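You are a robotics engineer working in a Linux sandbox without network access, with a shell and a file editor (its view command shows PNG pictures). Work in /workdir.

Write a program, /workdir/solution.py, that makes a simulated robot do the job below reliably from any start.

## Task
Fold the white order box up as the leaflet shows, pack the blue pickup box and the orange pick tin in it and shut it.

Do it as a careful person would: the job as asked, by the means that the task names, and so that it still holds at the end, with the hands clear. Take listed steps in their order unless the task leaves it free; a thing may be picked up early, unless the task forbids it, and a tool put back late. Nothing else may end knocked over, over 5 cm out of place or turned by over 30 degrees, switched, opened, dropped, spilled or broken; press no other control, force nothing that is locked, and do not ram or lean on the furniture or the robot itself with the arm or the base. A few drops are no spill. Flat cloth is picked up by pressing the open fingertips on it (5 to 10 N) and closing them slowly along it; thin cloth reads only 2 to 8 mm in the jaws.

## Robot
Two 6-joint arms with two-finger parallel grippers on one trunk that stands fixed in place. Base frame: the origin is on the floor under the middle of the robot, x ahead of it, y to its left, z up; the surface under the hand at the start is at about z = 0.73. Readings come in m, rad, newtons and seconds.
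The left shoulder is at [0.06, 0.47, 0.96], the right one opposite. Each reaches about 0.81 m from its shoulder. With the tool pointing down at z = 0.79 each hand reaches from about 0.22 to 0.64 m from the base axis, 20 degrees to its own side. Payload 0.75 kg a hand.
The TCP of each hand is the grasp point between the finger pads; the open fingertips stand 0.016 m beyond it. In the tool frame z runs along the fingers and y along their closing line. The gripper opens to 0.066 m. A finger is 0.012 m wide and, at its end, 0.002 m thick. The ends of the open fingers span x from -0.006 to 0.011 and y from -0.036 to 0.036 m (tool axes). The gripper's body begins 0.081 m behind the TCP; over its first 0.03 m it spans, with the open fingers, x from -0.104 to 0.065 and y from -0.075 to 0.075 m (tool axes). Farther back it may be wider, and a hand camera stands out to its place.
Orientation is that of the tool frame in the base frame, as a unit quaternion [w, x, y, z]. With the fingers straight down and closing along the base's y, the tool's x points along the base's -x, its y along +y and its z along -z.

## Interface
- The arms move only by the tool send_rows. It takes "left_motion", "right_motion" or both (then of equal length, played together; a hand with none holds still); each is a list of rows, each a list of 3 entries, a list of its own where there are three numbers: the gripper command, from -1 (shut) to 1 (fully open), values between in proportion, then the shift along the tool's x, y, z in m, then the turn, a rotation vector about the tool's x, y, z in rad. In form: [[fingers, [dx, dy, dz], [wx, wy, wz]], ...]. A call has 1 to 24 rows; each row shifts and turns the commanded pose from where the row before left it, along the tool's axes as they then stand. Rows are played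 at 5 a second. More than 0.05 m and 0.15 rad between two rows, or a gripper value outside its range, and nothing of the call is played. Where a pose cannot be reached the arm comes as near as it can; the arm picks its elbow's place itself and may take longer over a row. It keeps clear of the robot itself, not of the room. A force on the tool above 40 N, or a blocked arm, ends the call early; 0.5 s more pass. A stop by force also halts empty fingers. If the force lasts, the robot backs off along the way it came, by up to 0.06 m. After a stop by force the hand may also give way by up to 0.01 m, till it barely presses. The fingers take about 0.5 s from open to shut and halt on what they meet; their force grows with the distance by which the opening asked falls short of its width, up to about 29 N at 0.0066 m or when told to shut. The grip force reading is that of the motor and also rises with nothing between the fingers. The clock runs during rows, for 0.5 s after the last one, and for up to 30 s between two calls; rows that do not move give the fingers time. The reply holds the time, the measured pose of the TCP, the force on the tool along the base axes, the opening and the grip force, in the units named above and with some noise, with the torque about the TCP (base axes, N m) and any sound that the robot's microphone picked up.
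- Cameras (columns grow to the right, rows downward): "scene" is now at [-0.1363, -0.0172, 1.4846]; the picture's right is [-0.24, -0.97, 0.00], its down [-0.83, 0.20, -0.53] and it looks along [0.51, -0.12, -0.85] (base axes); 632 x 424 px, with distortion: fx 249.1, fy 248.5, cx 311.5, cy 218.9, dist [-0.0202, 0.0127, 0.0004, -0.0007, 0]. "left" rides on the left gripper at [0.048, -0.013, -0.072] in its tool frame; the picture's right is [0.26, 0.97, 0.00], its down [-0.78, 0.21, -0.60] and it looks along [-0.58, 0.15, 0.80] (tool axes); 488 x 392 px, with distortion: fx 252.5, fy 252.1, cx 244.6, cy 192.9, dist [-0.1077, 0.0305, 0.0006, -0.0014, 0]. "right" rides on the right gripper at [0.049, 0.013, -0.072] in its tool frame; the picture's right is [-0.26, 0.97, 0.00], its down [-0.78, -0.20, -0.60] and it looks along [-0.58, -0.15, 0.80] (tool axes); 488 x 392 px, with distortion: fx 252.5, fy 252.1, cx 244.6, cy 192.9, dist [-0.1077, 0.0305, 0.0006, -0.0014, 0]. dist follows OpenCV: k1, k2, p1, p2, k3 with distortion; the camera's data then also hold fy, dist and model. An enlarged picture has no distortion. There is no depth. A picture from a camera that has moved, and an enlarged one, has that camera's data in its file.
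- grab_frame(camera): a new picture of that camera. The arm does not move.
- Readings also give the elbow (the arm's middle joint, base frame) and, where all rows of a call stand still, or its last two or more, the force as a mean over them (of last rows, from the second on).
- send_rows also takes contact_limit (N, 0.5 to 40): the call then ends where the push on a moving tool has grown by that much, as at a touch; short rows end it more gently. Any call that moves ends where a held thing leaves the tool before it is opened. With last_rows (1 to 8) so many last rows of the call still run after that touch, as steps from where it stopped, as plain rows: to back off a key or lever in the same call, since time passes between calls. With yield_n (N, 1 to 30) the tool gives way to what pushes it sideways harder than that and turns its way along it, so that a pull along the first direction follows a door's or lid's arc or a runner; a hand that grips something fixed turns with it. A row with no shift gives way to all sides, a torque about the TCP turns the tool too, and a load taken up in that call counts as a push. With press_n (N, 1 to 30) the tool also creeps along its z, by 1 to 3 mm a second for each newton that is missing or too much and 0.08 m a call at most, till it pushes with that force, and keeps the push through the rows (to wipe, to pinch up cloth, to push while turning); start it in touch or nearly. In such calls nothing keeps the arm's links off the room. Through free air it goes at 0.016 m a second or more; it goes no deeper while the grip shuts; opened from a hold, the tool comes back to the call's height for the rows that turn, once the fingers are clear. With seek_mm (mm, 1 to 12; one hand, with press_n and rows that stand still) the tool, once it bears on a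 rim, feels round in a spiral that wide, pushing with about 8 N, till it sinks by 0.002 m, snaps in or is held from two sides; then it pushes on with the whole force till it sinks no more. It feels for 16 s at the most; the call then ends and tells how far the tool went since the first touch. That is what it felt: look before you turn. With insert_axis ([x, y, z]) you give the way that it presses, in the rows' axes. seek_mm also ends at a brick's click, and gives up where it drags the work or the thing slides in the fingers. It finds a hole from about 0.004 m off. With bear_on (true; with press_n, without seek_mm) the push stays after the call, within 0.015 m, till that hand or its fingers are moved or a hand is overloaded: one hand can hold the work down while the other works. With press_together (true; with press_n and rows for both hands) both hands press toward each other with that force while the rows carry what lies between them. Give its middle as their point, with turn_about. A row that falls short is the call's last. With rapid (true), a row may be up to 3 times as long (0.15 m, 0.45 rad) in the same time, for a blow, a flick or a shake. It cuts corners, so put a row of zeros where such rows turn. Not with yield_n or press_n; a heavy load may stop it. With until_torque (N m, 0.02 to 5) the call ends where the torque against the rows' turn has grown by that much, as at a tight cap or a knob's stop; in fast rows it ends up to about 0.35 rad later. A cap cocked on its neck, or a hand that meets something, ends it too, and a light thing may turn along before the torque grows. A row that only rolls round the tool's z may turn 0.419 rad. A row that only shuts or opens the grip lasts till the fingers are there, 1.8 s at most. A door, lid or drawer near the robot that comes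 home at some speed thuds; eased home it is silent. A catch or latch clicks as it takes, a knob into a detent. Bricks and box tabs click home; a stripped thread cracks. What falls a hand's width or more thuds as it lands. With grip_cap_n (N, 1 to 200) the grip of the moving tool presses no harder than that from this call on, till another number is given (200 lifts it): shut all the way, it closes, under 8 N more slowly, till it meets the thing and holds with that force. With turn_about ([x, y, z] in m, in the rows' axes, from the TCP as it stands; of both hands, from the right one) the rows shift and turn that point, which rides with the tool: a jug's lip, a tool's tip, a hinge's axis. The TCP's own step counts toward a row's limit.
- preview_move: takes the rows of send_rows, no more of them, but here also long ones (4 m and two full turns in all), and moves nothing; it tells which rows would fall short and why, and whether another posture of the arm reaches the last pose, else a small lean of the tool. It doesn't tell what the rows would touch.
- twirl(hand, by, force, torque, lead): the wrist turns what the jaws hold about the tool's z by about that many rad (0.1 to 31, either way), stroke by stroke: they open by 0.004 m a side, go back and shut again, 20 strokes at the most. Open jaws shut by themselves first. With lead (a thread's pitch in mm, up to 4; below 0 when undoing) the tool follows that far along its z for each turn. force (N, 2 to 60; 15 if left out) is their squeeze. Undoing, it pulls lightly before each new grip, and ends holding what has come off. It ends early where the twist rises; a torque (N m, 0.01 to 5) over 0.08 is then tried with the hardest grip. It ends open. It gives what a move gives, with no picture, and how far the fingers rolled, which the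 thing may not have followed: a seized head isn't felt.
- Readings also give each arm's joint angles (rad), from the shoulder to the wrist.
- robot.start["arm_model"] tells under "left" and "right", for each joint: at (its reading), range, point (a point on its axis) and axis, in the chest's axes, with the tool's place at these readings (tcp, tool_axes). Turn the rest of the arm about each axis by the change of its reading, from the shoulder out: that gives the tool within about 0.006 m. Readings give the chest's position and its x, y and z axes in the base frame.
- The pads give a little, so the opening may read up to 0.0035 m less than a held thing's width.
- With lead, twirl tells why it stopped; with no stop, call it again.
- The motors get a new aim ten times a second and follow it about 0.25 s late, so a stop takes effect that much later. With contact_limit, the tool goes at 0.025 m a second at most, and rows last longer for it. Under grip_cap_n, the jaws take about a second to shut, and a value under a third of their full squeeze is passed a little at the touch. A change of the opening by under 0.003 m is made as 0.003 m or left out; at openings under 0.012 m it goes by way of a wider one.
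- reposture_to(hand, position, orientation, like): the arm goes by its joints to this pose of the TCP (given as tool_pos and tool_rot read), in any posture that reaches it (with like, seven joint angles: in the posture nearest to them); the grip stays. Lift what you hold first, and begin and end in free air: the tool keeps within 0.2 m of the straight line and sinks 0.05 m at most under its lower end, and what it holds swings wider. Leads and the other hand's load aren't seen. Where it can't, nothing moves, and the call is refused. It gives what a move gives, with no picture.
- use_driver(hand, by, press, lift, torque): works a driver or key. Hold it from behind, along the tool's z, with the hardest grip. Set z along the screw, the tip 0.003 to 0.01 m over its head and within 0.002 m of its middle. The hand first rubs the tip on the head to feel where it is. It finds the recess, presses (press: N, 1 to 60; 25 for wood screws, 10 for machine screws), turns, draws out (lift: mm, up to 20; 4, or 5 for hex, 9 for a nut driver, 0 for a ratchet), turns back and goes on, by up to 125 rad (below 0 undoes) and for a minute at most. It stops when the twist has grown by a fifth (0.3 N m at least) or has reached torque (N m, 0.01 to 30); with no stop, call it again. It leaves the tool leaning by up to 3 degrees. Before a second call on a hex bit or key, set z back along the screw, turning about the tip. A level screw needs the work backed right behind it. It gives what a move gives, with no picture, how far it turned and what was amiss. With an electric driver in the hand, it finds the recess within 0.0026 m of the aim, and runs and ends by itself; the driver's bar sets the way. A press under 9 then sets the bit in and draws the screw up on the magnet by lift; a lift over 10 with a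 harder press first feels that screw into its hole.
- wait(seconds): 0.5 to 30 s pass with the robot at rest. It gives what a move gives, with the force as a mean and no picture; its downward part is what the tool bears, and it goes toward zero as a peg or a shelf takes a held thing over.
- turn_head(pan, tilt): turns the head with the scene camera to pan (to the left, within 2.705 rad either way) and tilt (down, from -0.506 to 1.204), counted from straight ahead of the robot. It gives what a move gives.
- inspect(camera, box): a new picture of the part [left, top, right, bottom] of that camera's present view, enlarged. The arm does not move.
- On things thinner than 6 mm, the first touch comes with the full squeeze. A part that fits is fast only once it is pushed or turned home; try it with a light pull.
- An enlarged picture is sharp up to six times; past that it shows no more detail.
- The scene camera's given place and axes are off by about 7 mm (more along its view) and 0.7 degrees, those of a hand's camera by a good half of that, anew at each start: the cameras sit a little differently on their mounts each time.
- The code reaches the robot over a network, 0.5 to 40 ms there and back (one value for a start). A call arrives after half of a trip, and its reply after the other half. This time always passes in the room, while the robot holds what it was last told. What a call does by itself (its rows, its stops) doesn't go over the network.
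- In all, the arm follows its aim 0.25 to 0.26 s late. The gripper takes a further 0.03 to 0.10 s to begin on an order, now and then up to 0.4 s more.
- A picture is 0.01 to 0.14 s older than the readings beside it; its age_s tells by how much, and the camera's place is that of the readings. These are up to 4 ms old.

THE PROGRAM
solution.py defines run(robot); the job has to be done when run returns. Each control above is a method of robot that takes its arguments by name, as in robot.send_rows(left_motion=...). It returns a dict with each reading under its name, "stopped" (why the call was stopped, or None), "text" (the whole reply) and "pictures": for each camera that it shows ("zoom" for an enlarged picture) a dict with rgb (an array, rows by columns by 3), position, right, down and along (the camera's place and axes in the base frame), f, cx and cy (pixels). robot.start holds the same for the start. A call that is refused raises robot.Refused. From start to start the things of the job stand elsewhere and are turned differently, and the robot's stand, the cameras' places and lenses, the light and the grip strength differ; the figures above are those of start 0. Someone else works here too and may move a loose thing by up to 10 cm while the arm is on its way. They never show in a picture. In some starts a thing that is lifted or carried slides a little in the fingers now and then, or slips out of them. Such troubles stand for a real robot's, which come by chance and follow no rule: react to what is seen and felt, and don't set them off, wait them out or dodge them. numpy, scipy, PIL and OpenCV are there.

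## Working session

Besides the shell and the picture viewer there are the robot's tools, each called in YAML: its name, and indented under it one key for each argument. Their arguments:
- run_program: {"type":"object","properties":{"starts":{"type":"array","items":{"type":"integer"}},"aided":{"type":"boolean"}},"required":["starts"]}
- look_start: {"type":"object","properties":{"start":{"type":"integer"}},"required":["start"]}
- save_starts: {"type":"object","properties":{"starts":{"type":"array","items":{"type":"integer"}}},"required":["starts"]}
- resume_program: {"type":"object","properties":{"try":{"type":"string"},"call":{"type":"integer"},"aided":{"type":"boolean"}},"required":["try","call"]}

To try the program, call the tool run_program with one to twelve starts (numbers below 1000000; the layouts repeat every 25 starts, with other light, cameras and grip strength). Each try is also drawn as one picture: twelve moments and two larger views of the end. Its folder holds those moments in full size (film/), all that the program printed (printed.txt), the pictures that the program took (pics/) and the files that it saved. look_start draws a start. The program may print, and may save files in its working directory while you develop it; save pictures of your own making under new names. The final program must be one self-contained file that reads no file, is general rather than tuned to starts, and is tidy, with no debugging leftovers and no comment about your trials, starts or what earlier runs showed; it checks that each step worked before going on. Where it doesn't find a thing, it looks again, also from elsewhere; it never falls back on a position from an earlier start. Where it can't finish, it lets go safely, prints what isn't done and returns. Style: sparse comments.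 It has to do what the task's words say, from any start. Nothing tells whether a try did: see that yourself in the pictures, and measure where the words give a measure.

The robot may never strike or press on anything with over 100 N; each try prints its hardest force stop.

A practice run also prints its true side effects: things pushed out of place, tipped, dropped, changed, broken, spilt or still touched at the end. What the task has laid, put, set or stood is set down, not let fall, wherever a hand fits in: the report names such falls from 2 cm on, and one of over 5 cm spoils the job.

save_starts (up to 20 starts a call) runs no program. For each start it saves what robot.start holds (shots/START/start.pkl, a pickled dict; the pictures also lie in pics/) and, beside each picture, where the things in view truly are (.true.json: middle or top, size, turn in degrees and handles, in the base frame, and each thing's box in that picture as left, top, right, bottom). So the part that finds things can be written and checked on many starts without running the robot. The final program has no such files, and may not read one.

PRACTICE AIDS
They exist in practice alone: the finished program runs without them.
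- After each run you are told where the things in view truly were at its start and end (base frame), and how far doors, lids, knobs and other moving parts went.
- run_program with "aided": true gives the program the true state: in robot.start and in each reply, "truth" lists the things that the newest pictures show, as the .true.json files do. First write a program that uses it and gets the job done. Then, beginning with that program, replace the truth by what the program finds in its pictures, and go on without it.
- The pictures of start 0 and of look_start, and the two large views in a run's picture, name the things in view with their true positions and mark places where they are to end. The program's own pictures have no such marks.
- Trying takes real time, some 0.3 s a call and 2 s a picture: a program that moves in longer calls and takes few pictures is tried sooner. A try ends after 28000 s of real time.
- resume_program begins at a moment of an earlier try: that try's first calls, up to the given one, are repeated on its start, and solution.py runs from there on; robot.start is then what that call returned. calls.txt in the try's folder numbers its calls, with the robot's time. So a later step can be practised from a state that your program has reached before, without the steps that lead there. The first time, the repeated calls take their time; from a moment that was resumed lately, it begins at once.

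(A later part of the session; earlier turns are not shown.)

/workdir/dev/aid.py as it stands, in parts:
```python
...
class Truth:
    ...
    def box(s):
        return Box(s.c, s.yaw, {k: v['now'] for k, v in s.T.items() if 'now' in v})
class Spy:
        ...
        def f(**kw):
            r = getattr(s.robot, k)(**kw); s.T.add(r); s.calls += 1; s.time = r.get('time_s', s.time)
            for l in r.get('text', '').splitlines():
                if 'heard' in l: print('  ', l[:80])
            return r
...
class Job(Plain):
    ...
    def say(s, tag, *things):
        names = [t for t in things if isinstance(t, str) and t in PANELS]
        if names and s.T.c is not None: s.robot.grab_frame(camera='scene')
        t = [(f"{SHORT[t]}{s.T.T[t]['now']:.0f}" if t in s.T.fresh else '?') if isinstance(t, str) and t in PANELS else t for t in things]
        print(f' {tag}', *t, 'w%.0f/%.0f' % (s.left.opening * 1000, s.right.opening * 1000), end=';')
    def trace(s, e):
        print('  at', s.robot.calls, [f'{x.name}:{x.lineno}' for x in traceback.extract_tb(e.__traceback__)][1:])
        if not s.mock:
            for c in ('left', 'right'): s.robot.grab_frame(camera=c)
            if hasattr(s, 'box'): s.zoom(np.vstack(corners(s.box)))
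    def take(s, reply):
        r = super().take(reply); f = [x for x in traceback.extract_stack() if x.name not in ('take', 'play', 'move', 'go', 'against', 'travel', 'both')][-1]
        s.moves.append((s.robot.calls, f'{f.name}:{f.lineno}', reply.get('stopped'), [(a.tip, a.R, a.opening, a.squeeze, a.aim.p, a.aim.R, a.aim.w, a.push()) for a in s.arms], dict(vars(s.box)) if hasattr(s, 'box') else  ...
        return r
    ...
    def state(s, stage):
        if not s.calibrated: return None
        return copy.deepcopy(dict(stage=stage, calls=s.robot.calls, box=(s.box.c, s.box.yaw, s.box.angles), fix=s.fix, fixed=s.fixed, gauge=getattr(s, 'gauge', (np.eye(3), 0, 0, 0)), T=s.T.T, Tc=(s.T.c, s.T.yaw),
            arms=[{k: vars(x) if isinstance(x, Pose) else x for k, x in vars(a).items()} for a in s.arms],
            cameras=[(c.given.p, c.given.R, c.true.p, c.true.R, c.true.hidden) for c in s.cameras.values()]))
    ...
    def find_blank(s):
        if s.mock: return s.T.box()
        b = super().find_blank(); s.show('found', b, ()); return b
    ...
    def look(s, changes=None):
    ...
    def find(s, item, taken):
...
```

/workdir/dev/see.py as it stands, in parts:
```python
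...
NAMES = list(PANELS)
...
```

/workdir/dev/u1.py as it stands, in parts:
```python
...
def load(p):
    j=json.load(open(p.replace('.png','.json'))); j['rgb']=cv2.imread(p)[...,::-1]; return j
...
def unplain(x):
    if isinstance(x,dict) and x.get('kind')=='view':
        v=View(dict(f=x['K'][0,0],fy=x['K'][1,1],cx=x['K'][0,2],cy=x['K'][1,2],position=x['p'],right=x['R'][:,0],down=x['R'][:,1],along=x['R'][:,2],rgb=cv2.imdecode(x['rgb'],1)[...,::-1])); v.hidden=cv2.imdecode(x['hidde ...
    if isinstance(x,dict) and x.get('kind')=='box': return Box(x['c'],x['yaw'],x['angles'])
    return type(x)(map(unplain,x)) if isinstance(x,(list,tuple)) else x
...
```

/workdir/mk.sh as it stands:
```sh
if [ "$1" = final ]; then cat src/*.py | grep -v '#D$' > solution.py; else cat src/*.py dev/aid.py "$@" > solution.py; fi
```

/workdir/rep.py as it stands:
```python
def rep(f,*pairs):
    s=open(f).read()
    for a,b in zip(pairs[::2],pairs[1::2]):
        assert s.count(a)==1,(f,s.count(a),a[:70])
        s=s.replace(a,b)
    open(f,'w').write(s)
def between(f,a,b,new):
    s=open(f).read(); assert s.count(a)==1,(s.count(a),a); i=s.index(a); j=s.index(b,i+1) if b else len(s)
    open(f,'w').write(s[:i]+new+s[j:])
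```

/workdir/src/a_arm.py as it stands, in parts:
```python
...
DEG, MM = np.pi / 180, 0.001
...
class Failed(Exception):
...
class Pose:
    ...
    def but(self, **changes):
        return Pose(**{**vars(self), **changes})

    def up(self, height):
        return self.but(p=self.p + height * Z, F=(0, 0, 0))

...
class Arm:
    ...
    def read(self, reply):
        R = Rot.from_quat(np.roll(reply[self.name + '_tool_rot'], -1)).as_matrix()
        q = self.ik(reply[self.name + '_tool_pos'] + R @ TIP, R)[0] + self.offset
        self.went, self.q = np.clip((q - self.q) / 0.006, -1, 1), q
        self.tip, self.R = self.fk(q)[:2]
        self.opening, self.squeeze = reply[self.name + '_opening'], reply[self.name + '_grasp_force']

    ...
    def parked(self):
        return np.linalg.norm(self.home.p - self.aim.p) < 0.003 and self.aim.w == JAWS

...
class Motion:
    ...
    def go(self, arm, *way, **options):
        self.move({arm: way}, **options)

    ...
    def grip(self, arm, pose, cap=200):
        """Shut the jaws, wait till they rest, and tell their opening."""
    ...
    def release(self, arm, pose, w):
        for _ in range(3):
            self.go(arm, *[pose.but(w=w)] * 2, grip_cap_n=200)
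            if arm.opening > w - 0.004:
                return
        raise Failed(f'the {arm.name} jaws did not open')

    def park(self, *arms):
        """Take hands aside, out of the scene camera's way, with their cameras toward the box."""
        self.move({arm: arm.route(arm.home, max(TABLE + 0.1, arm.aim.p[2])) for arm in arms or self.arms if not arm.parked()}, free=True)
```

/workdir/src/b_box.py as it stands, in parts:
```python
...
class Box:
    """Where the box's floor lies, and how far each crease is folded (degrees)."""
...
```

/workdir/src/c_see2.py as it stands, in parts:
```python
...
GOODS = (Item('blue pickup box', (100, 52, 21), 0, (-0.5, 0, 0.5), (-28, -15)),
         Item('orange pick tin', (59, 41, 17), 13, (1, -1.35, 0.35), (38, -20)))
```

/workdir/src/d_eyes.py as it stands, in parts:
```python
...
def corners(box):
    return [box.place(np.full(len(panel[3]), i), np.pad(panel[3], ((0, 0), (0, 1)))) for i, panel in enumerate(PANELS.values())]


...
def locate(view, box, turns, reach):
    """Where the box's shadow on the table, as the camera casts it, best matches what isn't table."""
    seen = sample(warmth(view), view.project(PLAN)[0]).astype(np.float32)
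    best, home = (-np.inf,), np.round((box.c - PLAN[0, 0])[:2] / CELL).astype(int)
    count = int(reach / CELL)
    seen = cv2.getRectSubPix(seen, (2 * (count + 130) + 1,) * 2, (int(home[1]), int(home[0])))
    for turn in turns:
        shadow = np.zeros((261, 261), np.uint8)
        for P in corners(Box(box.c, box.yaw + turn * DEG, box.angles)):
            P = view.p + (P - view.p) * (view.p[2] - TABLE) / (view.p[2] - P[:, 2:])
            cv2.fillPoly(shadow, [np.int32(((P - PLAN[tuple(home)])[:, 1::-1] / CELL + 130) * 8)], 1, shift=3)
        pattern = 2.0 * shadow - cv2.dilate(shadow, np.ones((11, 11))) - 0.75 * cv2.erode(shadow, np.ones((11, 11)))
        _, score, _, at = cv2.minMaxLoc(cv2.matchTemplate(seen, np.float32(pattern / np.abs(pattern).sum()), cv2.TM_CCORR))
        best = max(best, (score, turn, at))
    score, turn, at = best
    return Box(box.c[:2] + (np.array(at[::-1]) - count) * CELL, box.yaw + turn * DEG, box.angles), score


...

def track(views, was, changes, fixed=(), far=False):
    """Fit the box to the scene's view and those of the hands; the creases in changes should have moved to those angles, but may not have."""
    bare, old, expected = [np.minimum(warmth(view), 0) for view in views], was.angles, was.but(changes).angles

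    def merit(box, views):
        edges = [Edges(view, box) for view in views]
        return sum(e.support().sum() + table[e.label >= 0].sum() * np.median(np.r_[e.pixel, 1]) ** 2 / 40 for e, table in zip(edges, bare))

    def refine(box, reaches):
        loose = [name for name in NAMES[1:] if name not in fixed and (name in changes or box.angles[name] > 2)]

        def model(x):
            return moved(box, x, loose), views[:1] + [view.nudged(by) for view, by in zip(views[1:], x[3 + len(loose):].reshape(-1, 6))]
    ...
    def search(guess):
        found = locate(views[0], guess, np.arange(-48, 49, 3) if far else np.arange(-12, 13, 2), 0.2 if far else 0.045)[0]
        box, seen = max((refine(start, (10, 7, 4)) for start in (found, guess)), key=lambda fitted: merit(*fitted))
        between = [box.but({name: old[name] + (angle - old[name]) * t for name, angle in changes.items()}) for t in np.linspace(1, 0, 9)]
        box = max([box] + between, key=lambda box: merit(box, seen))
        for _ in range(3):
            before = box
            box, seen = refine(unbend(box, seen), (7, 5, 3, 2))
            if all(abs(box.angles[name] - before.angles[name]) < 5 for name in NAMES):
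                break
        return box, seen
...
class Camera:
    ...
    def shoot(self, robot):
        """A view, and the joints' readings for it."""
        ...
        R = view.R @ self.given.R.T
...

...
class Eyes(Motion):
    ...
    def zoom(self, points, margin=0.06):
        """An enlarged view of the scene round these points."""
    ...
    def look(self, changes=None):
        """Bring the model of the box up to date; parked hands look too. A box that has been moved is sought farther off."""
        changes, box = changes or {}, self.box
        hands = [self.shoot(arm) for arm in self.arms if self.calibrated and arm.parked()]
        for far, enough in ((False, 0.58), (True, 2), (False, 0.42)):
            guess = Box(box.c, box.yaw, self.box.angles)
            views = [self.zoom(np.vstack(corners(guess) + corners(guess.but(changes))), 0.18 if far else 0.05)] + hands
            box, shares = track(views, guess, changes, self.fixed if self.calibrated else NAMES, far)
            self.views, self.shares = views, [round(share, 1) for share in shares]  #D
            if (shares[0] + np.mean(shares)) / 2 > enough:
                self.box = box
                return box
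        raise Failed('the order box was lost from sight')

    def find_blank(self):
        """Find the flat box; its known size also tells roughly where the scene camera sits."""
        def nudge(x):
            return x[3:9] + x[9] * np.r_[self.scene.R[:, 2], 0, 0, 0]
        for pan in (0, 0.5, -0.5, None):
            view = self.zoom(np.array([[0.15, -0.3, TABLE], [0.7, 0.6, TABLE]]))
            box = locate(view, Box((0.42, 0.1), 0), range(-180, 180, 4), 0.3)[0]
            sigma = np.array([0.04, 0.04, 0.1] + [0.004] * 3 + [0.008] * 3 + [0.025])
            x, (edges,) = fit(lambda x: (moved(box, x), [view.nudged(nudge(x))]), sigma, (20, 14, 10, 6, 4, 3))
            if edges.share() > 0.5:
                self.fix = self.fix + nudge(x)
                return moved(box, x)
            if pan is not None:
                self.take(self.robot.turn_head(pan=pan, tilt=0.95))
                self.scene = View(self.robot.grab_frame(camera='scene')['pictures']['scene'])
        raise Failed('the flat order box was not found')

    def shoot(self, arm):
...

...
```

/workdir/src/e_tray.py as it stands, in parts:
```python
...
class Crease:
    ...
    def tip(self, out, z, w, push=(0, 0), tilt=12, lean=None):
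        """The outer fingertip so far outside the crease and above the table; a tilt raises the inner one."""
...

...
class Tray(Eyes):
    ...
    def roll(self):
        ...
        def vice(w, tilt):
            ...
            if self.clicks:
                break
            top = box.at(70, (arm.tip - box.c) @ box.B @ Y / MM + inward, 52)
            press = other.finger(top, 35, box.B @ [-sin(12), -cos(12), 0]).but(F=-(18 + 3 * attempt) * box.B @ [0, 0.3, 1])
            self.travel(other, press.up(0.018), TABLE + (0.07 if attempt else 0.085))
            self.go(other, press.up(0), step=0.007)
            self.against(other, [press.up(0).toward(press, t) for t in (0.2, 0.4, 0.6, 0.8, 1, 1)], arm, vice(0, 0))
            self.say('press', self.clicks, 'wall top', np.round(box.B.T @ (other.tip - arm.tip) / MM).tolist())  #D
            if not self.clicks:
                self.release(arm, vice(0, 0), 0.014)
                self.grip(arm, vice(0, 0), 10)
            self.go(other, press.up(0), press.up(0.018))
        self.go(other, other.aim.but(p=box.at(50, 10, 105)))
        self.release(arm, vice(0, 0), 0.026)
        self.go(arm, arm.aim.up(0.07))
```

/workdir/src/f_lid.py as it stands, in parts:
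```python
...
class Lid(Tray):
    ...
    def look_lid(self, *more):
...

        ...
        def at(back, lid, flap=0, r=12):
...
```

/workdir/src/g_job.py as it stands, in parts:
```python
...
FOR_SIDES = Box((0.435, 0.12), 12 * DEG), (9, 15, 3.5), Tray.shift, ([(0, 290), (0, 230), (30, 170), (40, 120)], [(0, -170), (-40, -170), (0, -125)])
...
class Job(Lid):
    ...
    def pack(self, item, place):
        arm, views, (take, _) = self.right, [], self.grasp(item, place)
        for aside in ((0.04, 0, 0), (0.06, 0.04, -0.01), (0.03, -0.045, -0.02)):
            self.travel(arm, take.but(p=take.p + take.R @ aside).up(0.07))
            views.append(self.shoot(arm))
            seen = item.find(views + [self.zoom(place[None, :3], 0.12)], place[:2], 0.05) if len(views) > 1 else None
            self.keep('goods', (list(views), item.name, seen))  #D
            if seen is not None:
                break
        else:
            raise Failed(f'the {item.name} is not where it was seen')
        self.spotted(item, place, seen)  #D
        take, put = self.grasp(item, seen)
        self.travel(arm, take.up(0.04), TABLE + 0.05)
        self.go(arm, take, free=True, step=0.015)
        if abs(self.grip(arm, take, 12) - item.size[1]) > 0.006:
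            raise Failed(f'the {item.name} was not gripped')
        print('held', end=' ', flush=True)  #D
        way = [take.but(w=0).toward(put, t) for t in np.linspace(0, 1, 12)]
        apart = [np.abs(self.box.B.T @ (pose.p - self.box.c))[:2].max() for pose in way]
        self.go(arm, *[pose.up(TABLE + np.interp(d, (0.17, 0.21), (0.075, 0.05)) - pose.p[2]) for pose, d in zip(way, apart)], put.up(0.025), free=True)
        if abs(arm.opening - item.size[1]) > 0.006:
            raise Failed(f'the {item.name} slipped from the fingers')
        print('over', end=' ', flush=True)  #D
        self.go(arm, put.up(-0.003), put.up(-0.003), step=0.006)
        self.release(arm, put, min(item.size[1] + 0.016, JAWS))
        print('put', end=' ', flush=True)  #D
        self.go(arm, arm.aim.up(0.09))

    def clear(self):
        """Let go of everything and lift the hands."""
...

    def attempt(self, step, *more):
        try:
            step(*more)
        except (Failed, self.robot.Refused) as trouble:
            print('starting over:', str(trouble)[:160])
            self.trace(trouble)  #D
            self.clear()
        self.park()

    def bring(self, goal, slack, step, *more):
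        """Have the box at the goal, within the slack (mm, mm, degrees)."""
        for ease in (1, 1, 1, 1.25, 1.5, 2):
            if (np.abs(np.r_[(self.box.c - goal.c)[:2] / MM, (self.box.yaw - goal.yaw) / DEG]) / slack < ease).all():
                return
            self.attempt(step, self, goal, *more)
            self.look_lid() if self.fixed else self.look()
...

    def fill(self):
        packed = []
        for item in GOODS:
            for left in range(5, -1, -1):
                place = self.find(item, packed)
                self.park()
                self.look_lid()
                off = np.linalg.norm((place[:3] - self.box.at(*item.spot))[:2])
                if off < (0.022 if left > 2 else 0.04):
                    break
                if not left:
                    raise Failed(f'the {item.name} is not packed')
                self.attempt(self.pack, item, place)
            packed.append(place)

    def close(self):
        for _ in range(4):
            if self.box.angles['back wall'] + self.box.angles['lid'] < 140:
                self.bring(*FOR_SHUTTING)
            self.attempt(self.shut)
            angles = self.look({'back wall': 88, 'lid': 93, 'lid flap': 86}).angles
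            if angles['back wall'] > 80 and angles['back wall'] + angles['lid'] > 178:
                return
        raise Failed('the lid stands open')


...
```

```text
[582] 335 12 -88 BW43 L52 LLW94 !LLW99-6; taken BW43 L55 RLW-0 w64/2; in [1, 0] [-2, -3] w6/2; pinched LLW172 w6/2; rolled BW39 L55 RLW132 w7/2; (left the tool) w6/34; (left the tool) w6/9; in [3, 3] [-2, 2] w6/9; pinched RLW167 w6/8;
[711] 338 10 -87 BW44 L52 LLW107 RLW102; in [-2, -1] [3, -3] w2/9; pinched RLW172 w2/7; folded BW44 L48 LF24 w2/7; folded BW43 L49 LF115 w2/7; folded BW42 L49 LF53 w2/7;
[794] 379 49 -9 BW37 L52 LF48;
[796] blue [0.3 1. ] 3 2 -4 0 | 
[799] 379 49 -9 BW37 L52;
[806] blue [0.46 1.  ] 3 2 -4 0 | 1 0 -1 0 | held over put 
[826] blue [0.21 1.  ] -0 2 -1 1 | 
[829] 379 50 -9 BW37 L52;
[831] oran [0.52 0.88] -1 3 -1 -1 | 
[834] 379 50 -9 BW37 L52;
[841] oran [0.26 1.  ] -1 3 -1 -1 | 1 1 -2 -0 | held over put 
[867] oran [0.41 1.  ] -1 1 2 -1 | 
[870] 380 50 -9 BW37 L52; lowered BW90 L63 LLW103 RLW103 LF49 w65/0; tuck 19 BW86 L76 LLW103 RLW103 LF103 w66/66; tuck 17 BW86 L77 LLW103 RLW103 LF111 w66/66; tuck 10 BW87 L83 LLW103 RLW103 LF111 w66/66; tuck 10 BW87 L84 LLW103 RLW103 LF91 w65/66; tuck 7 BW87 L88 LLW103 RLW103 LF90 w65/66;
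[907] 381 44 -9 BW88 L95 LF86;

start 65: the program ran to its end; ended at 876 s after 901 calls; force stops 0; side effects: none; picture: runs/087_start65/film.png
truly, at the start (base frame, m): white order box middle [0.453, 0.127, 0.731], turned -6.0 degrees; blue pickup box middle [0.388, -0.248, 0.749], turned 149.0 degrees; white order box inside top [0.453, 0.129, 0.733], turned -6.0 degrees; orange pick tin middle [0.437, -0.176, 0.747], turned 141.0 degrees; white order box left front ear middle [0.325, 0.017, 0.731], turned to -0.0 degrees (shut 90.0, open 0.0); white order box left side middle [0.337, 0.139, 0.731], turned to 0.0 degrees (shut 90.0, open 0.0); order board middle [0.412, -0.213, 0.734], turned 146.0 degrees; white order box front wall middle [0.441, 0.006, 0.731], turned to -0.0 degrees (shut 90.0, open 0.0); white order box wall top middle [0.438, -0.022, 0.731], turned to -0.0 degrees (shut 90.0, open 0.0); white order box inner wall middle [0.436, -0.05, 0.731], turned to 0.0 degrees (shut 90.0, open 0.0); white order box left back ear middle [0.349, 0.259, 0.731], turned to 0.0 degrees (shut 90.0, open 0.0); white order box back wall middle [0.465, 0.249, 0.731], turned to -0.0 degrees (shut 90.0, open 0.0); white order box right front ear middle [0.557, -0.006, 0.731], turned to -0.0 degrees (shut 90.0, open 0.0); white order box right side middle [0.569, 0.116, 0.731], turned to 0.0 degrees (shut 90.0, open 0.0); white order box left lid wing middle [0.37, 0.378, 0.731], turned to 0.0 degrees (shut 90.0, open 0.0)
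truly, at the end (base frame, m): white order box middle [0.38, 0.022, 0.731], turned -8.0 degrees; order board middle [0.412, -0.212, 0.734], turned 150.0 degrees; white order box wall top middle [0.367, -0.071, 0.782], turned to 80.7 degrees (shut 90.0, open 0.0); white order box front wall middle [0.366, -0.074, 0.757], turned to 89.5 degrees (shut 90.0, open 0.0); white order box inner wall middle [0.367, -0.067, 0.758], turned to 98.3 degrees (shut 90.0, open 0.0); white order box lid flap middle [0.368, -0.062, 0.754], turned to 85.4 degrees (shut 90.0, open 0.0); white order box lid middle [0.381, 0.029, 0.778], turned to 94.4 degrees (shut 90.0, open 0.0); white order box left side middle [0.289, 0.035, 0.757], turned to 89.6 degrees (shut 90.0, open 0.0); white order box left lid wing middle [0.299, 0.038, 0.759], turned to 102.6 degrees (shut 90.0, open 0.0); white order box right lid wing middle [0.462, 0.015, 0.759], turned to 102.6 degrees (shut 90.0, open 0.0); white order box right side middle [0.471, 0.009, 0.757], turned to 89.6 degrees (shut 90.0, open 0.0); white order box back wall middle [0.394, 0.119, 0.757], turned to 87.7 degrees (shut 90.0, open 0.0)
truly, parts that move: white order box left front ear turns from 90 (shut) to 0 (open) degrees: -0 at the start, -1.4 to 164.8 on the way, 89.6 at the end; white order box left side turns from 90 (shut) to 0 (open) degrees: 0 at the start, 0 to 135.3 on the way, 89.6 at the end; white order box front wall turns from 90 (shut) to 0 (open) degrees: -0 at the start, -0 to 90.5 on the way, 89.5 at the end; white order box wall top turns from 90 (shut) to 0 (open) degrees: -0 at the start, -0.1 to 98.4 on the way, 80.7 at the end; white order box inner wall turns from 90 (shut) to 0 (open) degrees: 0 at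 the start, 0 to 110.3 on the way, 98.3 at the end; white order box left back ear turns from 90 (shut) to 0 (open) degrees: 0 at the start, -1.4 to 168.7 on the way, 89.8 at the end; white order box back wall turns from 90 (shut) to 0 (open) degrees: -0 at the start, -2.8 to 90.5 on the way, 87.7 at the end; white order box right front ear turns from 90 (shut) to 0 (open) degrees: -0 at the start, -1.5 to 169.7 on the way, 89.6 at the end

[5] found456 128 -5 ;
[16] 426 117 8 ;
[25] 432 120 11 ; cal 0.8 w66/66;
[81] calibrated424 122 11  ERR -5 0 -0.3;
[86] 424 122 11 ;
[97] 431 122 12 ; engaged 50 [50, 0] w0/52; pried RS33 w0/52;
[117] 432 122 11 RS8; engaged 48 [48, 1] w51/0; pried LS30 w50/0;
[141] 432 122 11 LS6; engaged 46 [46, 1] w37/0; swept RS135 w36/0;
[175] 425 122 14 RS70;
[186] 432 120 12 ; engaged 48 [48, 0] w0/37; swept LS135 w0/36;
[218] 439 122 15 LS68;
[229] 420 109 3 ;
[240] 406 108 -1 ;
[251] 398 109 -2 ; half RBE67 RS81 -5 w60/0; round RBE167 w16/0;
[272] 399 110 -2 RBE87; half LBE71 LS83 -3 w60/0; round LBE169 w16/0;
[293] 399 110 -2 LBE92; half RFE59 RS76 -2 w0/60; round RFE170 w0/16;
[314] 399 109 -2 RFE91; half LFE64 LS88 0 w0/60; round LFE165 w0/16;
[335] 400 108 -2 LFE88; tipped LS92 FW40 w3/0;
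[357] 395 99 -7 LS91 FW14; over FW90 WT63 IW14 w3/57; down FW90 WT98 IW54 LFE90 RFE90 w3/31; vice FW90 WT70 IW110 w3/9;   heard: click, click
 press 2 WT81 [90.0, 1.0, 41.0] w0/9;
[414] 396 102 -7 ; gripped ? L-2 LF1 w2/8; A BW90 L24 LF-2 w2/9; B ? L87 LF-17 1 6 w2/8;
[468] 352 17 -88 BW38 L41;[0.8, 0.5, 0.8]
[489] 330 11 -89 BW39 L39;[0.8, 0.5, 0.7] taken BW47 L50 LLW0 w2/66; in [-2, -3] [1, -2] w2/30; pinched RLW1 w2/2; rolled BW44 L51 LLW134 w2/2; (left the tool) w24/2; (left the tool) w15/2; (left the tool) w10/2; in [-2, 1] [1, 0] w10/2; pinched LLW172 w5/2;
[584] 334 4 -91 BW41 L41 LLW101;[0.8, 0.5, 0.6] taken BW50 L48 RLW0 w64/2; in [1, 0] [0, -1] w7/2; pinched LLW172 w6/2; rolled BW47 L49 RLW134 w7/2; (left the tool) w6/16; (left the tool) w6/6; in [0, 0] [0, 1] w6/10; pinched RLW172 w6/6;
[707] 338 7 -89 BW41 L41 LLW105 RLW102;[0.8, 0.5, 0.7] in [0, 0] [3, -1] w2/10; pinched RLW172 w2/7; folded BW41 L51 LF23 w2/7; folded BW43 L50 LF113 w2/7; folded BW42 L50 LF52 w2/7;
[790] 376 32 -8 BW34 L44 LF54;
[792] blue [0.32 1.  ] 3 1 -2 -0 | 
[795] 376 32 -8 BW34 L44;
[802] blue [0.3 1. ] 3 1 -2 -0 | 3 1 -1 0 | held over put 
[824] blue [0.26 1.  ] 0 1 1 1 | 
[827] 376 33 -8 BW34 L44;
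[829] oran [0.38 1.  ] 2 1 -2 -1 | 
[832] 376 33 -8 BW34 L44;
[839] oran [1.] 2 1 -2 -1 | 1 1 -1 -0 | held over put 
[861] oran [0.44 1.  ] 3 1 -3 0 | 
[864] 376 33 -8 BW34 L44; lowered BW90 L60 LLW103 RLW103 LF55 w65/0; tuck 19 BW86 L75 LLW103 RLW103 LF103 w66/66; tuck 17 BW86 L76 LLW103 RLW103 LF116 w66/66; tuck 10 BW86 L83 LLW103 RLW103 LF116 w66/66; tuck 10 BW87 L84 LLW103 RLW103 LF92 w65/66; tuck 7 BW87 L88 LLW103 RLW103 LF90 w65/66;
[901] 375 24 -8 BW86 L96 LF82;

start 70: the program ran to its end; ended at 845 s after 896 calls; force stops 0; side effects: none; picture: runs/087_start70/film.png
truly, at the start (base frame, m): white order box middle [0.379, 0.021, 0.731], turned 0.0 degrees; blue pickup box middle [0.425, -0.25, 0.749], turned -2.0 degrees; white order box inside top [0.379, 0.023, 0.733], turned 0.0 degrees; orange pick tin middle [0.418, -0.337, 0.747], turned -10.0 degrees; white order box back wall middle [0.379, 0.143, 0.731], turned to -0.0 degrees (shut 90.0, open 0.0); white order box left side middle [0.262, 0.021, 0.731], turned to 0.0 degrees (shut 90.0, open 0.0); white order box left back ear middle [0.262, 0.142, 0.731], turned to 0.0 degrees (shut 90.0, open 0.0); white order box right side middle [0.496, 0.021, 0.731], turned to 0.0 degrees (shut 90.0, open 0.0); white order box front wall middle [0.379, -0.101, 0.731], turned to -0.0 degrees (shut 90.0, open 0.0); white order box right back ear middle [0.495, 0.142, 0.731], turned to 0.0 degrees (shut 90.0, open 0.0); white order box left front ear middle [0.262, -0.101, 0.731], turned to -0.0 degrees (shut 90.0, open 0.0); white order box wall top middle [0.379, -0.129, 0.731], turned to -0.0 degrees (shut 90.0, open 0.0); white order box lid middle [0.379, 0.259, 0.731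], turned to 0.0 degrees (shut 90.0, open 0.0); white order box left lid wing middle [0.272, 0.263, 0.731], turned to 0.0 degrees (shut 90.0, open 0.0); white order box right front ear middle [0.495, -0.101, 0.731], turned to -0.0 degrees (shut 90.0, open 0.0); white order box inner wall middle [0.379, -0.157, 0.731], turned to 0.0 degrees (shut 90.0, open 0.0)
truly, at the end (base frame, m): white order box middle [0.385, 0.031, 0.731], turned -9.0 degrees; order board middle [0.422, -0.291, 0.734], turned -5.0 degrees; white order box wall top middle [0.37, -0.061, 0.782], turned to 85.2 degrees (shut 90.0, open 0.0); white order box front wall middle [0.369, -0.064, 0.757], turned to 89.4 degrees (shut 90.0, open 0.0); white order box left front ear middle [0.308, -0.051, 0.757], turned to 89.6 degrees (shut 90.0, open 0.0); white order box inner wall middle [0.37, -0.057, 0.757], turned to 94.0 degrees (shut 90.0, open 0.0); white order box lid flap middle [0.371, -0.053, 0.754], turned to 85.4 degrees (shut 90.0, open 0.0); white order box lid middle [0.386, 0.038, 0.778], turned to 94.4 degrees (shut 90.0, open 0.0); white order box left side middle [0.294, 0.046, 0.757], turned to 89.6 degrees (shut 90.0, open 0.0); white order box left lid wing middle [0.304, 0.049, 0.759], turned to 102.6 degrees (shut 90.0, open 0.0); white order box right lid wing middle [0.467, 0.022, 0.759], turned to 102.6 degrees (shut 90.0, open 0.0); white order box right side middle [0.475, 0.017, 0.757], turned to 89.6 degrees (shut 90.0, open 0.0); white order box back wall middle [0.4, 0.128, 0.757], turned to 87.7 degrees (shut 90.0, open 0.0); yellow band t-shirt middle [0.705, 0.514, 0.765], its own corners (two of the hem, then the upper outer ends) [[0.701, 0.433, 0.732], [0.682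, 0.509, 0.731], [0.803, 0.53, 0.731], [0.632, 0.453, 0.733]], the middle of its top edge [0.758, 0.606, 0.732], 17% lying open
truly, parts that move: white order box back wall turns from 90 (shut) to 0 (open) degrees: -0 at the start, -3.5 to 90.5 on the way, 87.7 at the end; white order box left side turns from 90 (shut) to 0 (open) degrees: 0 at the start, 0 to 139.5 on the way, 89.6 at the end; white order box left back ear turns from 90 (shut) to 0 (open) degrees: 0 at the start, -8.8 to 167.2 on the way, 89.6 at the end; white order box right side turns from 90 (shut) to 0 (open) degrees: 0 at the start, 0 to 133.6 on the way, 89.6 at the end; white order box front wall turns from 90 (shut) to 0 (open) degrees: -0 at the start, -0 to 90.6 on the way, 89.4 at the end; white order box right back ear turns from 90 (shut) to 0 (open) degrees: 0 at the start, 0 to 166.4 on the way, 89.7 at the end; white order box left front ear turns from 90 (shut) to 0 (open) degrees: -0 at the start, -8.8 to 166 on the way, 89.6 at the end; white order box wall top turns from 90 (shut) to 0 (open) degrees: -0 at the start, -0.1 to 98.3 on the way, 85.2 at the end

[5] found375 21 0  ERR -4 -1 0.4;
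[16] 436 112 11  ERR -4 -1 0.3; cal 0.5 w66/66;
[74] calibrated439 114 10 ;
[79] 439 114 10 ; engaged 50 [49, 0] w0/51; pried RS33 w0/51;
[99] 440 115 10 RS8; engaged 48 [47, 0] w52/0; pried LS30 w52/0;
[123] 440 115 10 LS6; engaged 46 [48, 1] w37/0; swept RS134 w36/0;
[157] 435 117 13 RS69; engaged 48 [47, 0] w0/37; swept LS120 w0/36;
[189] 448 120 18 LS59;
[200] 441 118 14 ; swept LS139 w0/36;
[228] 441 118 14 LS73;
[239] 420 110 3 ;
[250] 405 108 -1 ;
[261] 398 109 -2 ; half RBE64 RS80 -3 w60/0; round RBE166 w17/0;
[282] 399 109 -2 RBE90; half LBE71 LS83 -2 w60/0; round LBE167 w16/0;
[303] 399 110 -2 LBE87; half RFE60 RS76 -3 w0/60; round RFE168 w0/16;
[324] 399 110 -2 RFE90; half LFE60 LS90 1 w0/60; round LFE166 w0/16;
[345] 400 110 -2 LFE88; tipped LS92 FW41 w3/0;
[367] 403 101 -6 LS91 FW16; over FW91 WT64 IW14 w3/57; down FW90 WT97 IW58 LFE90 RFE90 w3/34; vice FW90 WT70 IW110 w3/9; press 0 WT76 [94.0, 0.0, 47.0] w0/8;   heard: click, click

[428] 415 101 -7 ; gripped ? L-2 LF1 w2/8; A BW90 L22 LF0 w2/9; B ? L97 LF-14 1 8 w2/8;
[484] 337 14 -88 BW41 L48; taken BW45 L53 LLW0 w2/66; in [-2, -1] [1, -1] w2/30; pinched RLW1 w2/2; rolled BW44 L52 LLW135 w2/2; in [1, -1] [-2, -2] w6/2; pinched LLW172 w6/2;
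[571] 339 11 -89 BW41 L51 LLW102;[0.8, 0.5, 0.7] taken BW43 L55 RLW-0 w64/2; in [1, -1] [-2, -3] w7/2; pinched LLW172 w6/2; rolled BW41 L54 RLW132 w8/2; (left the tool) w6/24; (left the tool) w6/15; (left the tool) w7/10; (left the tool) w7/12; in [0, 1] [0, 2] w7/7; pinched RLW172 w7/6;
[700] 340 14 -90 BW42 L50 LLW106 RLW103;[0.8, 0.5, 0.6] in [-1, -1] [3, -2] w2/8; pinched RLW172 w2/7; folded BW44 L48 LF24 w2/7; folded BW44 L48 LF114 w2/7; folded BW44 L47 LF53 w2/7;
[781] 384 41 -9 BW33 L50 LF50;
[783] blue [0.64 1.  ] 2 1 -2 1 | 
[786] 384 41 -9 BW33 L50;
[793] blue [0.46 1.  ] 2 1 -2 1 | 3 2 -0 0 | held over put 
[815] blue [0.25 1.  ] 1 1 0 0 | 
[818] 385 41 -9 BW33 L50;
[820] oran [0.34 1.  ] 2 2 -1 1 | 
[823] 385 41 -9 BW33 L51;
[830] oran [0.12 1.  ] 2 2 -1 1 | 3 1 -4 1 | held over put 
[856] oran [0.34 1.  ] 1 1 -0 -1 | 
[859] 385 41 -9 BW33 L51; lowered BW90 L60 LLW103 RLW103 LF51 w65/0; tuck 19 BW86 L76 LLW103 RLW103 LF101 w66/66; tuck 17 BW86 L77 LLW103 RLW103 LF114 w66/66; tuck 10 BW86 L83 LLW103 RLW103 LF115 w66/66; tuck 10 BW87 L86 LLW103 RLW103 LF91 w65/66; tuck 7 BW87 L89 LLW103 RLW103 LF90 w65/66;
[896] 385 34 -9 BW86 L97 LF84;

start 72: the program ran to its end; ended at 899 s after 924 calls; force stops 0; side effects: none; picture: runs/087_start72/film.png
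truly, at the start (base frame, m): white order box middle [0.467, 0.078, 0.731], turned -15.0 degrees; blue pickup box middle [0.375, -0.303, 0.749], turned 64.0 degrees; white order box inside top [0.468, 0.08, 0.733], turned -15.0 degrees; orange pick tin middle [0.451, -0.345, 0.747], turned 56.0 degrees; order board middle [0.411, -0.323, 0.734], turned 61.0 degrees; white order box left side middle [0.355, 0.109, 0.731], turned to 0.0 degrees (shut 90.0, open 0.0); white order box left front ear middle [0.322, -0.009, 0.731], turned to -0.0 degrees (shut 90.0, open 0.0); white order box left back ear middle [0.387, 0.226, 0.731], turned to 0.0 degrees (shut 90.0, open 0.0); white order box front wall middle [0.435, -0.039, 0.731], turned to -0.0 degrees (shut 90.0, open 0.0); white order box wall top middle [0.427, -0.067, 0.731], turned to -0.0 degrees (shut 90.0, open 0.0); white order box back wall middle [0.499, 0.195, 0.731], turned to -0.0 degrees (shut 90.0, open 0.0); white order box inner wall middle [0.42, -0.094, 0.731], turned to 0.0 degrees (shut 90.0, open 0.0); white order box right side middle [0.58, 0.047, 0.731], turned to 0.0 degrees (shut 90.0, open 0.0); white order box right front ear middle [0.547, -0.071, 0.731], turned to -0.0 degrees (shut 90.0, open 0.0); white order box left lid wing middle [0.428, 0.339, 0.731], turned to 0.0 degrees (shut 90.0, open 0.0); white order box right back ear middle [0.612, 0.164, 0.731], turned to 0.0 degrees (shut 90.0, open 0.0)
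truly, at the end (base frame, m): white order box middle [0.376, 0.019, 0.731], turned -8.0 degrees; order board middle [0.411, -0.323, 0.734], turned 61.0 degrees; white order box wall top middle [0.363, -0.074, 0.782], turned to 81.2 degrees (shut 90.0, open 0.0); white order box front wall middle [0.362, -0.077, 0.757], turned to 89.5 degrees (shut 90.0, open 0.0); white order box left front ear middle [0.301, -0.065, 0.757], turned to 89.6 degrees (shut 90.0, open 0.0); white order box inner wall middle [0.363, -0.07, 0.758], turned to 97.9 degrees (shut 90.0, open 0.0); white order box lid flap middle [0.364, -0.066, 0.754], turned to 85.4 degrees (shut 90.0, open 0.0); white order box lid middle [0.377, 0.025, 0.778], turned to 94.4 degrees (shut 90.0, open 0.0); white order box left side middle [0.285, 0.031, 0.757], turned to 89.6 degrees (shut 90.0, open 0.0); white order box left lid wing middle [0.295, 0.034, 0.759], turned to 102.7 degrees (shut 90.0, open 0.0); white order box right lid wing middle [0.458, 0.011, 0.759], turned to 102.6 degrees (shut 90.0, open 0.0); white order box right side middle [0.467, 0.006, 0.757], turned to 89.6 degrees (shut 90.0, open 0.0); white order box back wall middle [0.39, 0.115, 0.757], turned to 87.7 degrees (shut 90.0, open 0.0)
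truly, parts that move: white order box left side turns from 90 (shut) to 0 (open) degrees: 0 at the start, 0 to 141 on the way, 89.6 at the end; white order box left front ear turns from 90 (shut) to 0 (open) degrees: -0 at the start, -12 to 169.5 on the way, 89.6 at the end; white order box left back ear turns from 90 (shut) to 0 (open) degrees: 0 at the start, -11.9 to 166.3 on the way, 89.8 at the end; white order box front wall turns from 90 (shut) to 0 (open) degrees: -0 at the start, -0 to 90.5 on the way, 89.5 at the end; white order box wall top turns from 90 (shut) to 0 (open) degrees: -0 at the start, -0.1 to 98.4 on the way, 81.2 at the end; white order box back wall turns from 90 (shut) to 0 (open) degrees: -0 at the start, -2.8 to 90.5 on the way, 87.7 at the end; white order box inner wall turns from 90 (shut) to 0 (open) degrees: 0 at the start, 0 to 110.5 on the way, 97.9 at the end; white order box right side turns from 90 (shut) to 0 (open) degrees: 0 at the start, 0 to 135.3 on the way, 89.6 at the end

[5] found474 77 -16  ERR 7 -3 -0.0;
[16] 425 125 5  ERR 7 -3 -0.0;
[25] 428 120 10  ERR 7 -3 0.0; cal 0.8 w66/66;
[79] calibrated421 127 11  ERR -0 4 0.5;
[84] 421 128 11 ;
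[95] 432 124 12 ; engaged 50 [49, 0] w0/51; pried RS33 w0/52;
[115] 434 124 12 RS8; engaged 48 [48, 0] w51/0; pried LS29 w51/0;
[139] 434 123 11 LS6; engaged 46 [47, 0] w36/0; swept RS135 w35/0;
[173] 430 126 14 RS69; engaged 48 [48, 1] w0/38; swept LS110 w0/36;
[205] 445 130 19 LS54;
[216] 436 119 14 ; swept LS141 w0/36;
[244] 438 119 14 LS72;
[255] 415 109 2 ;
[266] 400 108 -2 ; half RBE64 RS79 -1 w60/0; round RBE167 w16/0;
[287] 401 109 -1 RBE87; half LBE68 LS85 -1 w60/0; round LBE166 w15/0;
[308] 401 109 -1 LBE87; half RFE60 RS79 -2 w0/60; round RFE172 w0/14;
[329] 400 109 -1 RFE93; half LFE62 LS87 3 w0/60; round LFE170 w0/14;
[350] 400 109 -1 LFE92; tipped LS92 FW41 w3/0;
[372] 400 100 -6 LS91 FW15; over FW90 WT60 IW14 w3/57; down FW90 WT98 IW56 LFE90 RFE91 w3/33; vice FW90 WT70 IW110 w3/9;   heard: click, click
 press 2 WT80 [90.0, 0.0, 47.0] w0/9;
[427] 404 99 -6 ; gripped ? L-1 LF0 w2/8; A BW90 L23 LF-0 w2/9; B ? L92 LF-15 3 6 w2/8;
[481] 342 13 -88 BW39 L43;
[502] 331 10 -89 BW39 L42; taken BW42 L56 LLW0 w2/66; in [-2, -3] [1, -1] w2/30; pinched RLW1 w2/2; rolled BW42 L54 LLW133 w2/3; in [0, 0] [-2, 0] w9/2; pinched LLW172 w6/2;
[589] 330 6 -90 BW42 L42 LLW104 !LLW100+5; taken BW46 L52 RLW-0 w64/2; in [2, -2] [-3, -5] w7/2; pinched LLW172 w7/2; rolled BW42 L53 RLW131 w8/2; (left the tool) w7/8; in [-1, 0] [1, 0] w7/8; pinched RLW169 w7/8;
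[716] 332 11 -87 BW42 L43 LLW106 RLW102; in [-2, -1] [2, -3] w2/8; pinched RLW172 w2/7; folded BW41 L52 LF23 w2/8; folded BW43 L51 LF112 w2/8; folded BW43 L50 LF52 w2/7;
[797] 378 32 -8 BW33 L45 LF53;
[799] blue [0.52 1.  ] 1 2 -2 -0 | 
[802] 378 32 -8 BW33 L46;
[811] blue [0.26 1.  ] 1 2 -2 -0 | -2 1 -1 -0 | held over put 
[833] blue [0.35 1.  ] 1 2 -1 0 | 
[836] 378 32 -8 BW33 L46;
[846] oran [0.45 1.  ] 0 1 -4 -2 | 
[851] 378 32 -8 BW33 L46;
[858] oran [0.2 1. ] 0 1 -4 -2 | -1 1 2 0 | held over put 
[884] oran [0.44 1.  ] -1 1 3 0 | 
[887] 379 32 -8 BW33 L45; lowered BW90 L64 LLW103 RLW103 LF54 w65/0; tuck 19 BW85 L74 LLW103 RLW103 LF106 w65/66; tuck 17 BW86 L75 LLW103 RLW103 LF117 w66/66; tuck 10 BW86 L81 LLW103 RLW103 LF117 w66/66; tuck 10 BW87 L83 LLW103 RLW103 LF91 w65/66; tuck 7 BW87 L87 LLW103 RLW103 LF91 w65/66;
[924] 377 24 -8 BW86 L96 LF90 !LF85+5;
```

```bash
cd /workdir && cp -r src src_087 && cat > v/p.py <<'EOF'
from rep import *
rep('src/e_tray.py', '''            if not self.clicks:
                self.release(arm, vice(0, 0), 0.014)
                self.grip(arm, vice(0, 0), 10)
''', '''            self.release(arm, vice(0, 0), 0.014)
            self.say('loose', 'wall top')  #D
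            self.grip(arm, vice(0, 0), 10)
''')
rep('src/g_job.py', '''    def attempt(self, step, *more):
        try:
            step(*more)
        except (Failed, self.robot.Refused) as trouble:
            print('starting over:', str(trouble)[:160])
            self.trace(trouble)  #D
            self.clear()
        self.park()
''', '''    def attempt(self, step, *more):
        """Do a step, take the hands aside, and tell whether it ran to its end."""
        try:
            step(*more)
        except (Failed, self.robot.Refused) as trouble:
            print('Step broken off:', str(trouble)[:160])
            self.trace(trouble)  #D
            self.clear()
            return False
        else:
            return True
        finally:
            self.park()
''', '''        self.park()
        for _ in range(3):
            self.box = self.find_blank()
            self.bring(*FOR_SIDES)
            self.attempt(self.calibrate)
            if self.calibrated:
                return self.look()
''', '''        self.park()
        for _ in range(4):
            self.box = self.find_blank()
            if self.attempt(self.bring, *FOR_SIDES) and self.attempt(self.calibrate):
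                return self.look()
''', '''        self.go(arm, take, free=True, step=0.015)
        if abs(self.grip''', '''        self.go(arm, take.up(0.006), step=0.015)
        if arm.tip[2] - arm.aim.p[2] > 0.005:
            self.go(arm, take.up(0.04))
            raise Failed(f'the fingers came down on the {item.name}')
        self.go(arm, take, free=True)
        if abs(self.grip''')
between('src/g_job.py', '    def fill(self):', '    def close(self):', '''    def fill(self):
        packed = []
        for item in GOODS:
            set_down = False
            for left in range(5, -1, -1):
                place = self.find(item, packed)
                self.park()
                self.look_lid()
                off = np.linalg.norm((place[:3] - self.box.at(*item.spot))[:2])
                if set_down and off < 0.022 or left < 3 and off < 0.04:
                    break
                if not left:
                    raise Failed(f'the {item.name} is not in its place')
                set_down = self.attempt(self.pack, item, place)
            packed.append(place)

''')
EOF
PYTHONPATH=. python v/p.py; cat > v/z.py <<'EOF'
import pickle,glob,numpy as np,sys
src=''.join(open(f).read() for f in sorted(glob.glob('src/[a-b]*.py'))); exec(src)
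out=[]
for d in sorted(glob.glob('runs/08[67]_*')):
    try: S,M=pickle.load(open(d+'/state.pkl','rb'))
    except Exception: continue
    for a,b in zip(M,M[1:]):
        if a[1].startswith('pack') and b[1].startswith('grip'):
            r=a[3][1]; out.append(round((r[0][2]-r[4][2])*1000,1))
print(sorted(out))
EOF
python v/z.py | sed 's/np.float64//g'; cat res.py
```

```text
[(-3.4), (-2.2), (-1.9), (-1.7), (-1.4), (-1.3), (-0.5), (-0.5), (0.0), (0.1), (0.1), (0.1), (0.2), (0.3), (0.4), (0.4), (0.5), (0.7), (0.8), (0.9), (1.0), (1.0), (1.1), (1.3), (1.4), (1.5), (1.5), (1.5), (1.6), (1.6), (1.8), (1.9), (1.9), (2.6), (2.8), (2.9), (2.9), (3.6), (3.9), (4.3)]
"""python res.py RUN_startS[:stage][,...] stage [stop] : build solution.py that resumes there; prints the call numbers"""
import sys,pickle,base64,zlib,os
st=[pickle.load(open(f'runs/{d.split(":")[0]}/state.pkl','rb'))[0][(d.split(':')+[sys.argv[2]])[1]] for d in sys.argv[1].split(',')]
open('v/extra.py','w').write(f"import base64, zlib\nRESUME = pickle.loads(zlib.decompress(base64.b64decode({base64.b64encode(zlib.compress(pickle.dumps(st)))!r})))\nSTOP = {(sys.argv[3:] or [None])[0]!r}\n")
os.system('sh mk.sh v/extra.py'); print('calls',[s['calls'] for s in st])
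```

```bash
cd /workdir && cat > v/p.py <<'EOF'
from rep import *
rep('src/g_job.py', '''        self.go(arm, take.up(0.006), step=0.015)
        if arm.tip[2] - arm.aim.p[2] > 0.005:
''', '''        self.go(arm, take, free=True, step=0.015)
        if arm.tip[2] - take.p[2] > 0.008:
''', '''        self.go(arm, take, free=True)
        if abs(self.grip''', '''        if abs(self.grip''')
rep('src/d_eyes.py', 'def track(views, was, changes, fixed=(), far=False):', 'def track(views, was, changes, fixed, far):',
 'np.arange(-48, 49, 3) if far else np.arange(-12, 13, 2), 0.2 if far else 0.045)[0]', 'np.arange(-far, far + 1, 3) if far else np.arange(-12, 13, 2), 0.2 if far else 0.045)',
 '''may not have."""''', '''may not have.

    With far, it may lie well away and be turned by up to so many degrees.
    """''',
 'for far, enough in ((False, 0.58), (True, 2), (False, 0.42)):', 'for far, enough in ((0, 0.58), (48, 2), (0, 0.58), (120, 2), (0, 0.42)):',
 '''    score, turn, at = best
''', '''    _, turn, at = best
''', 'box.yaw + turn * DEG, box.angles), score', 'box.yaw + turn * DEG, box.angles)', 'range(-180, 180, 4), 0.3)[0]', 'range(-180, 180, 4), 0.3)')
EOF
PYTHONPATH=. python v/p.py; cat > v/tr3.py <<'EOF'
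exec(open('dev/u1.py').read())
from multiprocessing import Pool
cv2.setNumThreads(1)
def one(d):
    L=pickle.load(open(d+'/log.pkl','rb')); L=[e for e in L if e[0]=='look' and e[1][3] and len(e[1][3])<12 and len(e[1][0])==3]; out=[]
    for k in (1,len(L)//2-1,len(L)-6):
        _,(views,was,names,fixed,call),truth,fresh,T=unplain(L[k])
        good=track(views,was,names,fixed,0)[0]
        guess=Box(good.c[:2]+(np.array([0.05,0.06]) if good.yaw<-0.8 else [-0.05,-0.04]),good.yaw+(75 if good.yaw<-0.8 else -75)*DEG,was.angles); box=guess; log=[]; t0=time.time()
        for far, enough in ((0, 0.58), (48, 2), (0, 0.58), (120, 2), (0, 0.42)):
            box,sh=track(views,Box(box.c,box.yaw,was.angles),names,fixed,far); q=(sh[0]+np.mean(sh))/2; log.append(round(float(q),2))
            if q>enough: break
        out.append((d[5:],call,log,np.r_[(box.c-good.c)[:2]*1000,(box.yaw-good.yaw)/DEG].round().tolist(),round(time.time()-t0)))
    return out
with Pool(2) as p:
    for r in sum(p.map(one,sorted(glob.glob('runs/087_start5*')),1),[]): print(*r)
EOF
timeout 560 python v/tr3.py
```

```text
087_start51 507 [0.14, 0.12, 0.13, 0.7, 0.7] [-0.0, 0.0, -0.0] 33
087_start51 742 [0.06, 0.71, 0.71] [-0.0, -0.0, 0.0] 50
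087_start51 827 [0.38, 0.38, 0.38, 0.77, 0.78] [0.0, -0.0, -0.0] 37
087_start52 450 [0.06, 0.12, 0.35, 0.74, 0.74] [0.0, 0.0, -0.0] 30
087_start52 681 [0.07, 0.76, 0.76] [-0.0, 0.0, 0.0] 48
087_start52 762 [0.16, 0.69, 0.78] [0.0, -0.0, -0.0] 23
087_start53 511 [0.09, 0.15, 0.15, 0.72, 0.72] [0.0, 0.0, -0.0] 34
087_start53 859 [0.37, 0.37, 0.36, 0.37, 0.36] [6.0, -7.0, -90.0] 65
087_start53 859 [0.37, 0.37, 0.36, 0.37, 0.36] [6.0, -7.0, -90.0] 78
087_start54 468 [0.12, 0.41, 0.4, 0.73, 0.73] [-0.0, 0.0, -0.0] 41
087_start54 713 [0.36, 0.36, 0.37, 0.71, 0.71] [0.0, -0.0, 0.0] 105
087_start54 796 [0.31, 0.35, 0.43, 0.35, 0.77] [-0.0, 0.0, 0.0] 48
087_start59 468 [0.11, 0.4, 0.4, 0.76, 0.76] [0.0, 0.0, -0.0] 34
087_start59 707 [0.42, 0.4, 0.4, 0.72, 0.72] [0.0, -0.0, -0.0] 93
087_start59 792 [0.42, 0.41, 0.51, 0.8, 0.8] [0.0, 0.0, 0.0] 49
```

```bash
cd /workdir && cat > v/p.py <<'EOF'
from rep import *
rep('src/d_eyes.py', 'np.arange(-far, far + 1, 3) if far', 'np.arange(-48, 49, 3) if far', '''may not have.

    With far, it may lie well away and be turned by up to so many degrees.
    """''', 'may not have."""')
between('src/d_eyes.py', '        changes, box = changes or {}, self.box\n', '    def find_blank', '''        def seek(about, turn=0, far=False):
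            guess = Box(about.c, about.yaw + turn * DEG, self.box.angles)
            views = [self.zoom(np.vstack(corners(guess) + corners(guess.but(changes))), 0.18 if far else 0.05)] + hands
            box, shares = track(views, guess, changes, self.fixed if self.calibrated else NAMES, far)
            self.views, self.shares = views, [round(share, 1) for share in shares]  #D
            return (shares[0] + np.mean(shares)) / 2, box
        changes, hands = changes or {}, [self.shoot(arm) for arm in self.arms if self.calibrated and arm.parked()]
        best = seek(self.box)
        for turn in (0, 80, -80):
            if best[0] < 0.58:
                best = max(best, seek(seek(self.box, turn, True)[1]), key=lambda found: found[0])
        if best[0] < 0.42:
            raise Failed('the order box was lost from sight')
        self.box = best[1]
        return self.box

''')
rep('v/tr3.py', '''        for far, enough in ((0, 0.58), (48, 2), (0, 0.58), (120, 2), (0, 0.42)):
            box,sh=track(views,Box(box.c,box.yaw,was.angles),names,fixed,far); q=(sh[0]+np.mean(sh))/2; log.append(round(float(q),2))
            if q>enough: break
''', '''        def seek(b,t=0,far=False):
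            box,sh=track(views,Box(b.c,b.yaw+t*DEG,was.angles),names,fixed,far); q=(sh[0]+np.mean(sh))/2; log.append(round(float(q),2)); return q,box
        best=seek(guess)
        for t in (0,80,-80):
            if best[0]<0.58: best=max(best,seek(seek(guess,t,True)[1]),key=lambda f:f[0])
        box=best[1]
''', "'runs/087_start5*'", "'runs/087_start5[349]'", "(1,len(L)//2-1,len(L)-6)", "(1,3,len(L)-6)")
EOF
PYTHONPATH=. python v/p.py; timeout 560 python v/tr3.py
```

```text
087_start53 511 [0.09, 0.22, 0.52, 0.13, 0.44, 0.72, 0.73] [-0.0, 0.0, -0.0] 63
087_start53 776 [0.06, 0.1, 0.11, 0.42, 0.42, 0.69, 0.69] [-0.0, 0.0, 0.0] 163
087_start53 859 [0.37, 0.1, 0.1, 0.35, 0.73] [-0.0, 0.0, 0.0] 57
087_start54 468 [0.12, 0.3, 0.4, 0.16, 0.52, 0.73, 0.72] [0.0, -0.0, 0.0] 59
087_start54 582 [0.4, 0.08, 0.1, 0.5, 0.45, 0.63, 0.63] [-0.0, -0.0, 0.0] 74
087_start54 796 [0.31, 0.1, 0.77] [0.0, 0.0, 0.0] 37
087_start59 468 [0.11, 0.44, 0.41, 0.22, 0.55, 0.76, 0.76] [0.0, -0.0, 0.0] 53
087_start59 576 [0.43, 0.15, 0.44, 0.14, 0.41, 0.71, 0.71] [0.0, -0.0, 0.0] 139
087_start59 792 [0.42, 0.11, 0.7] [-0.0, 0.0, 0.0] 37
```

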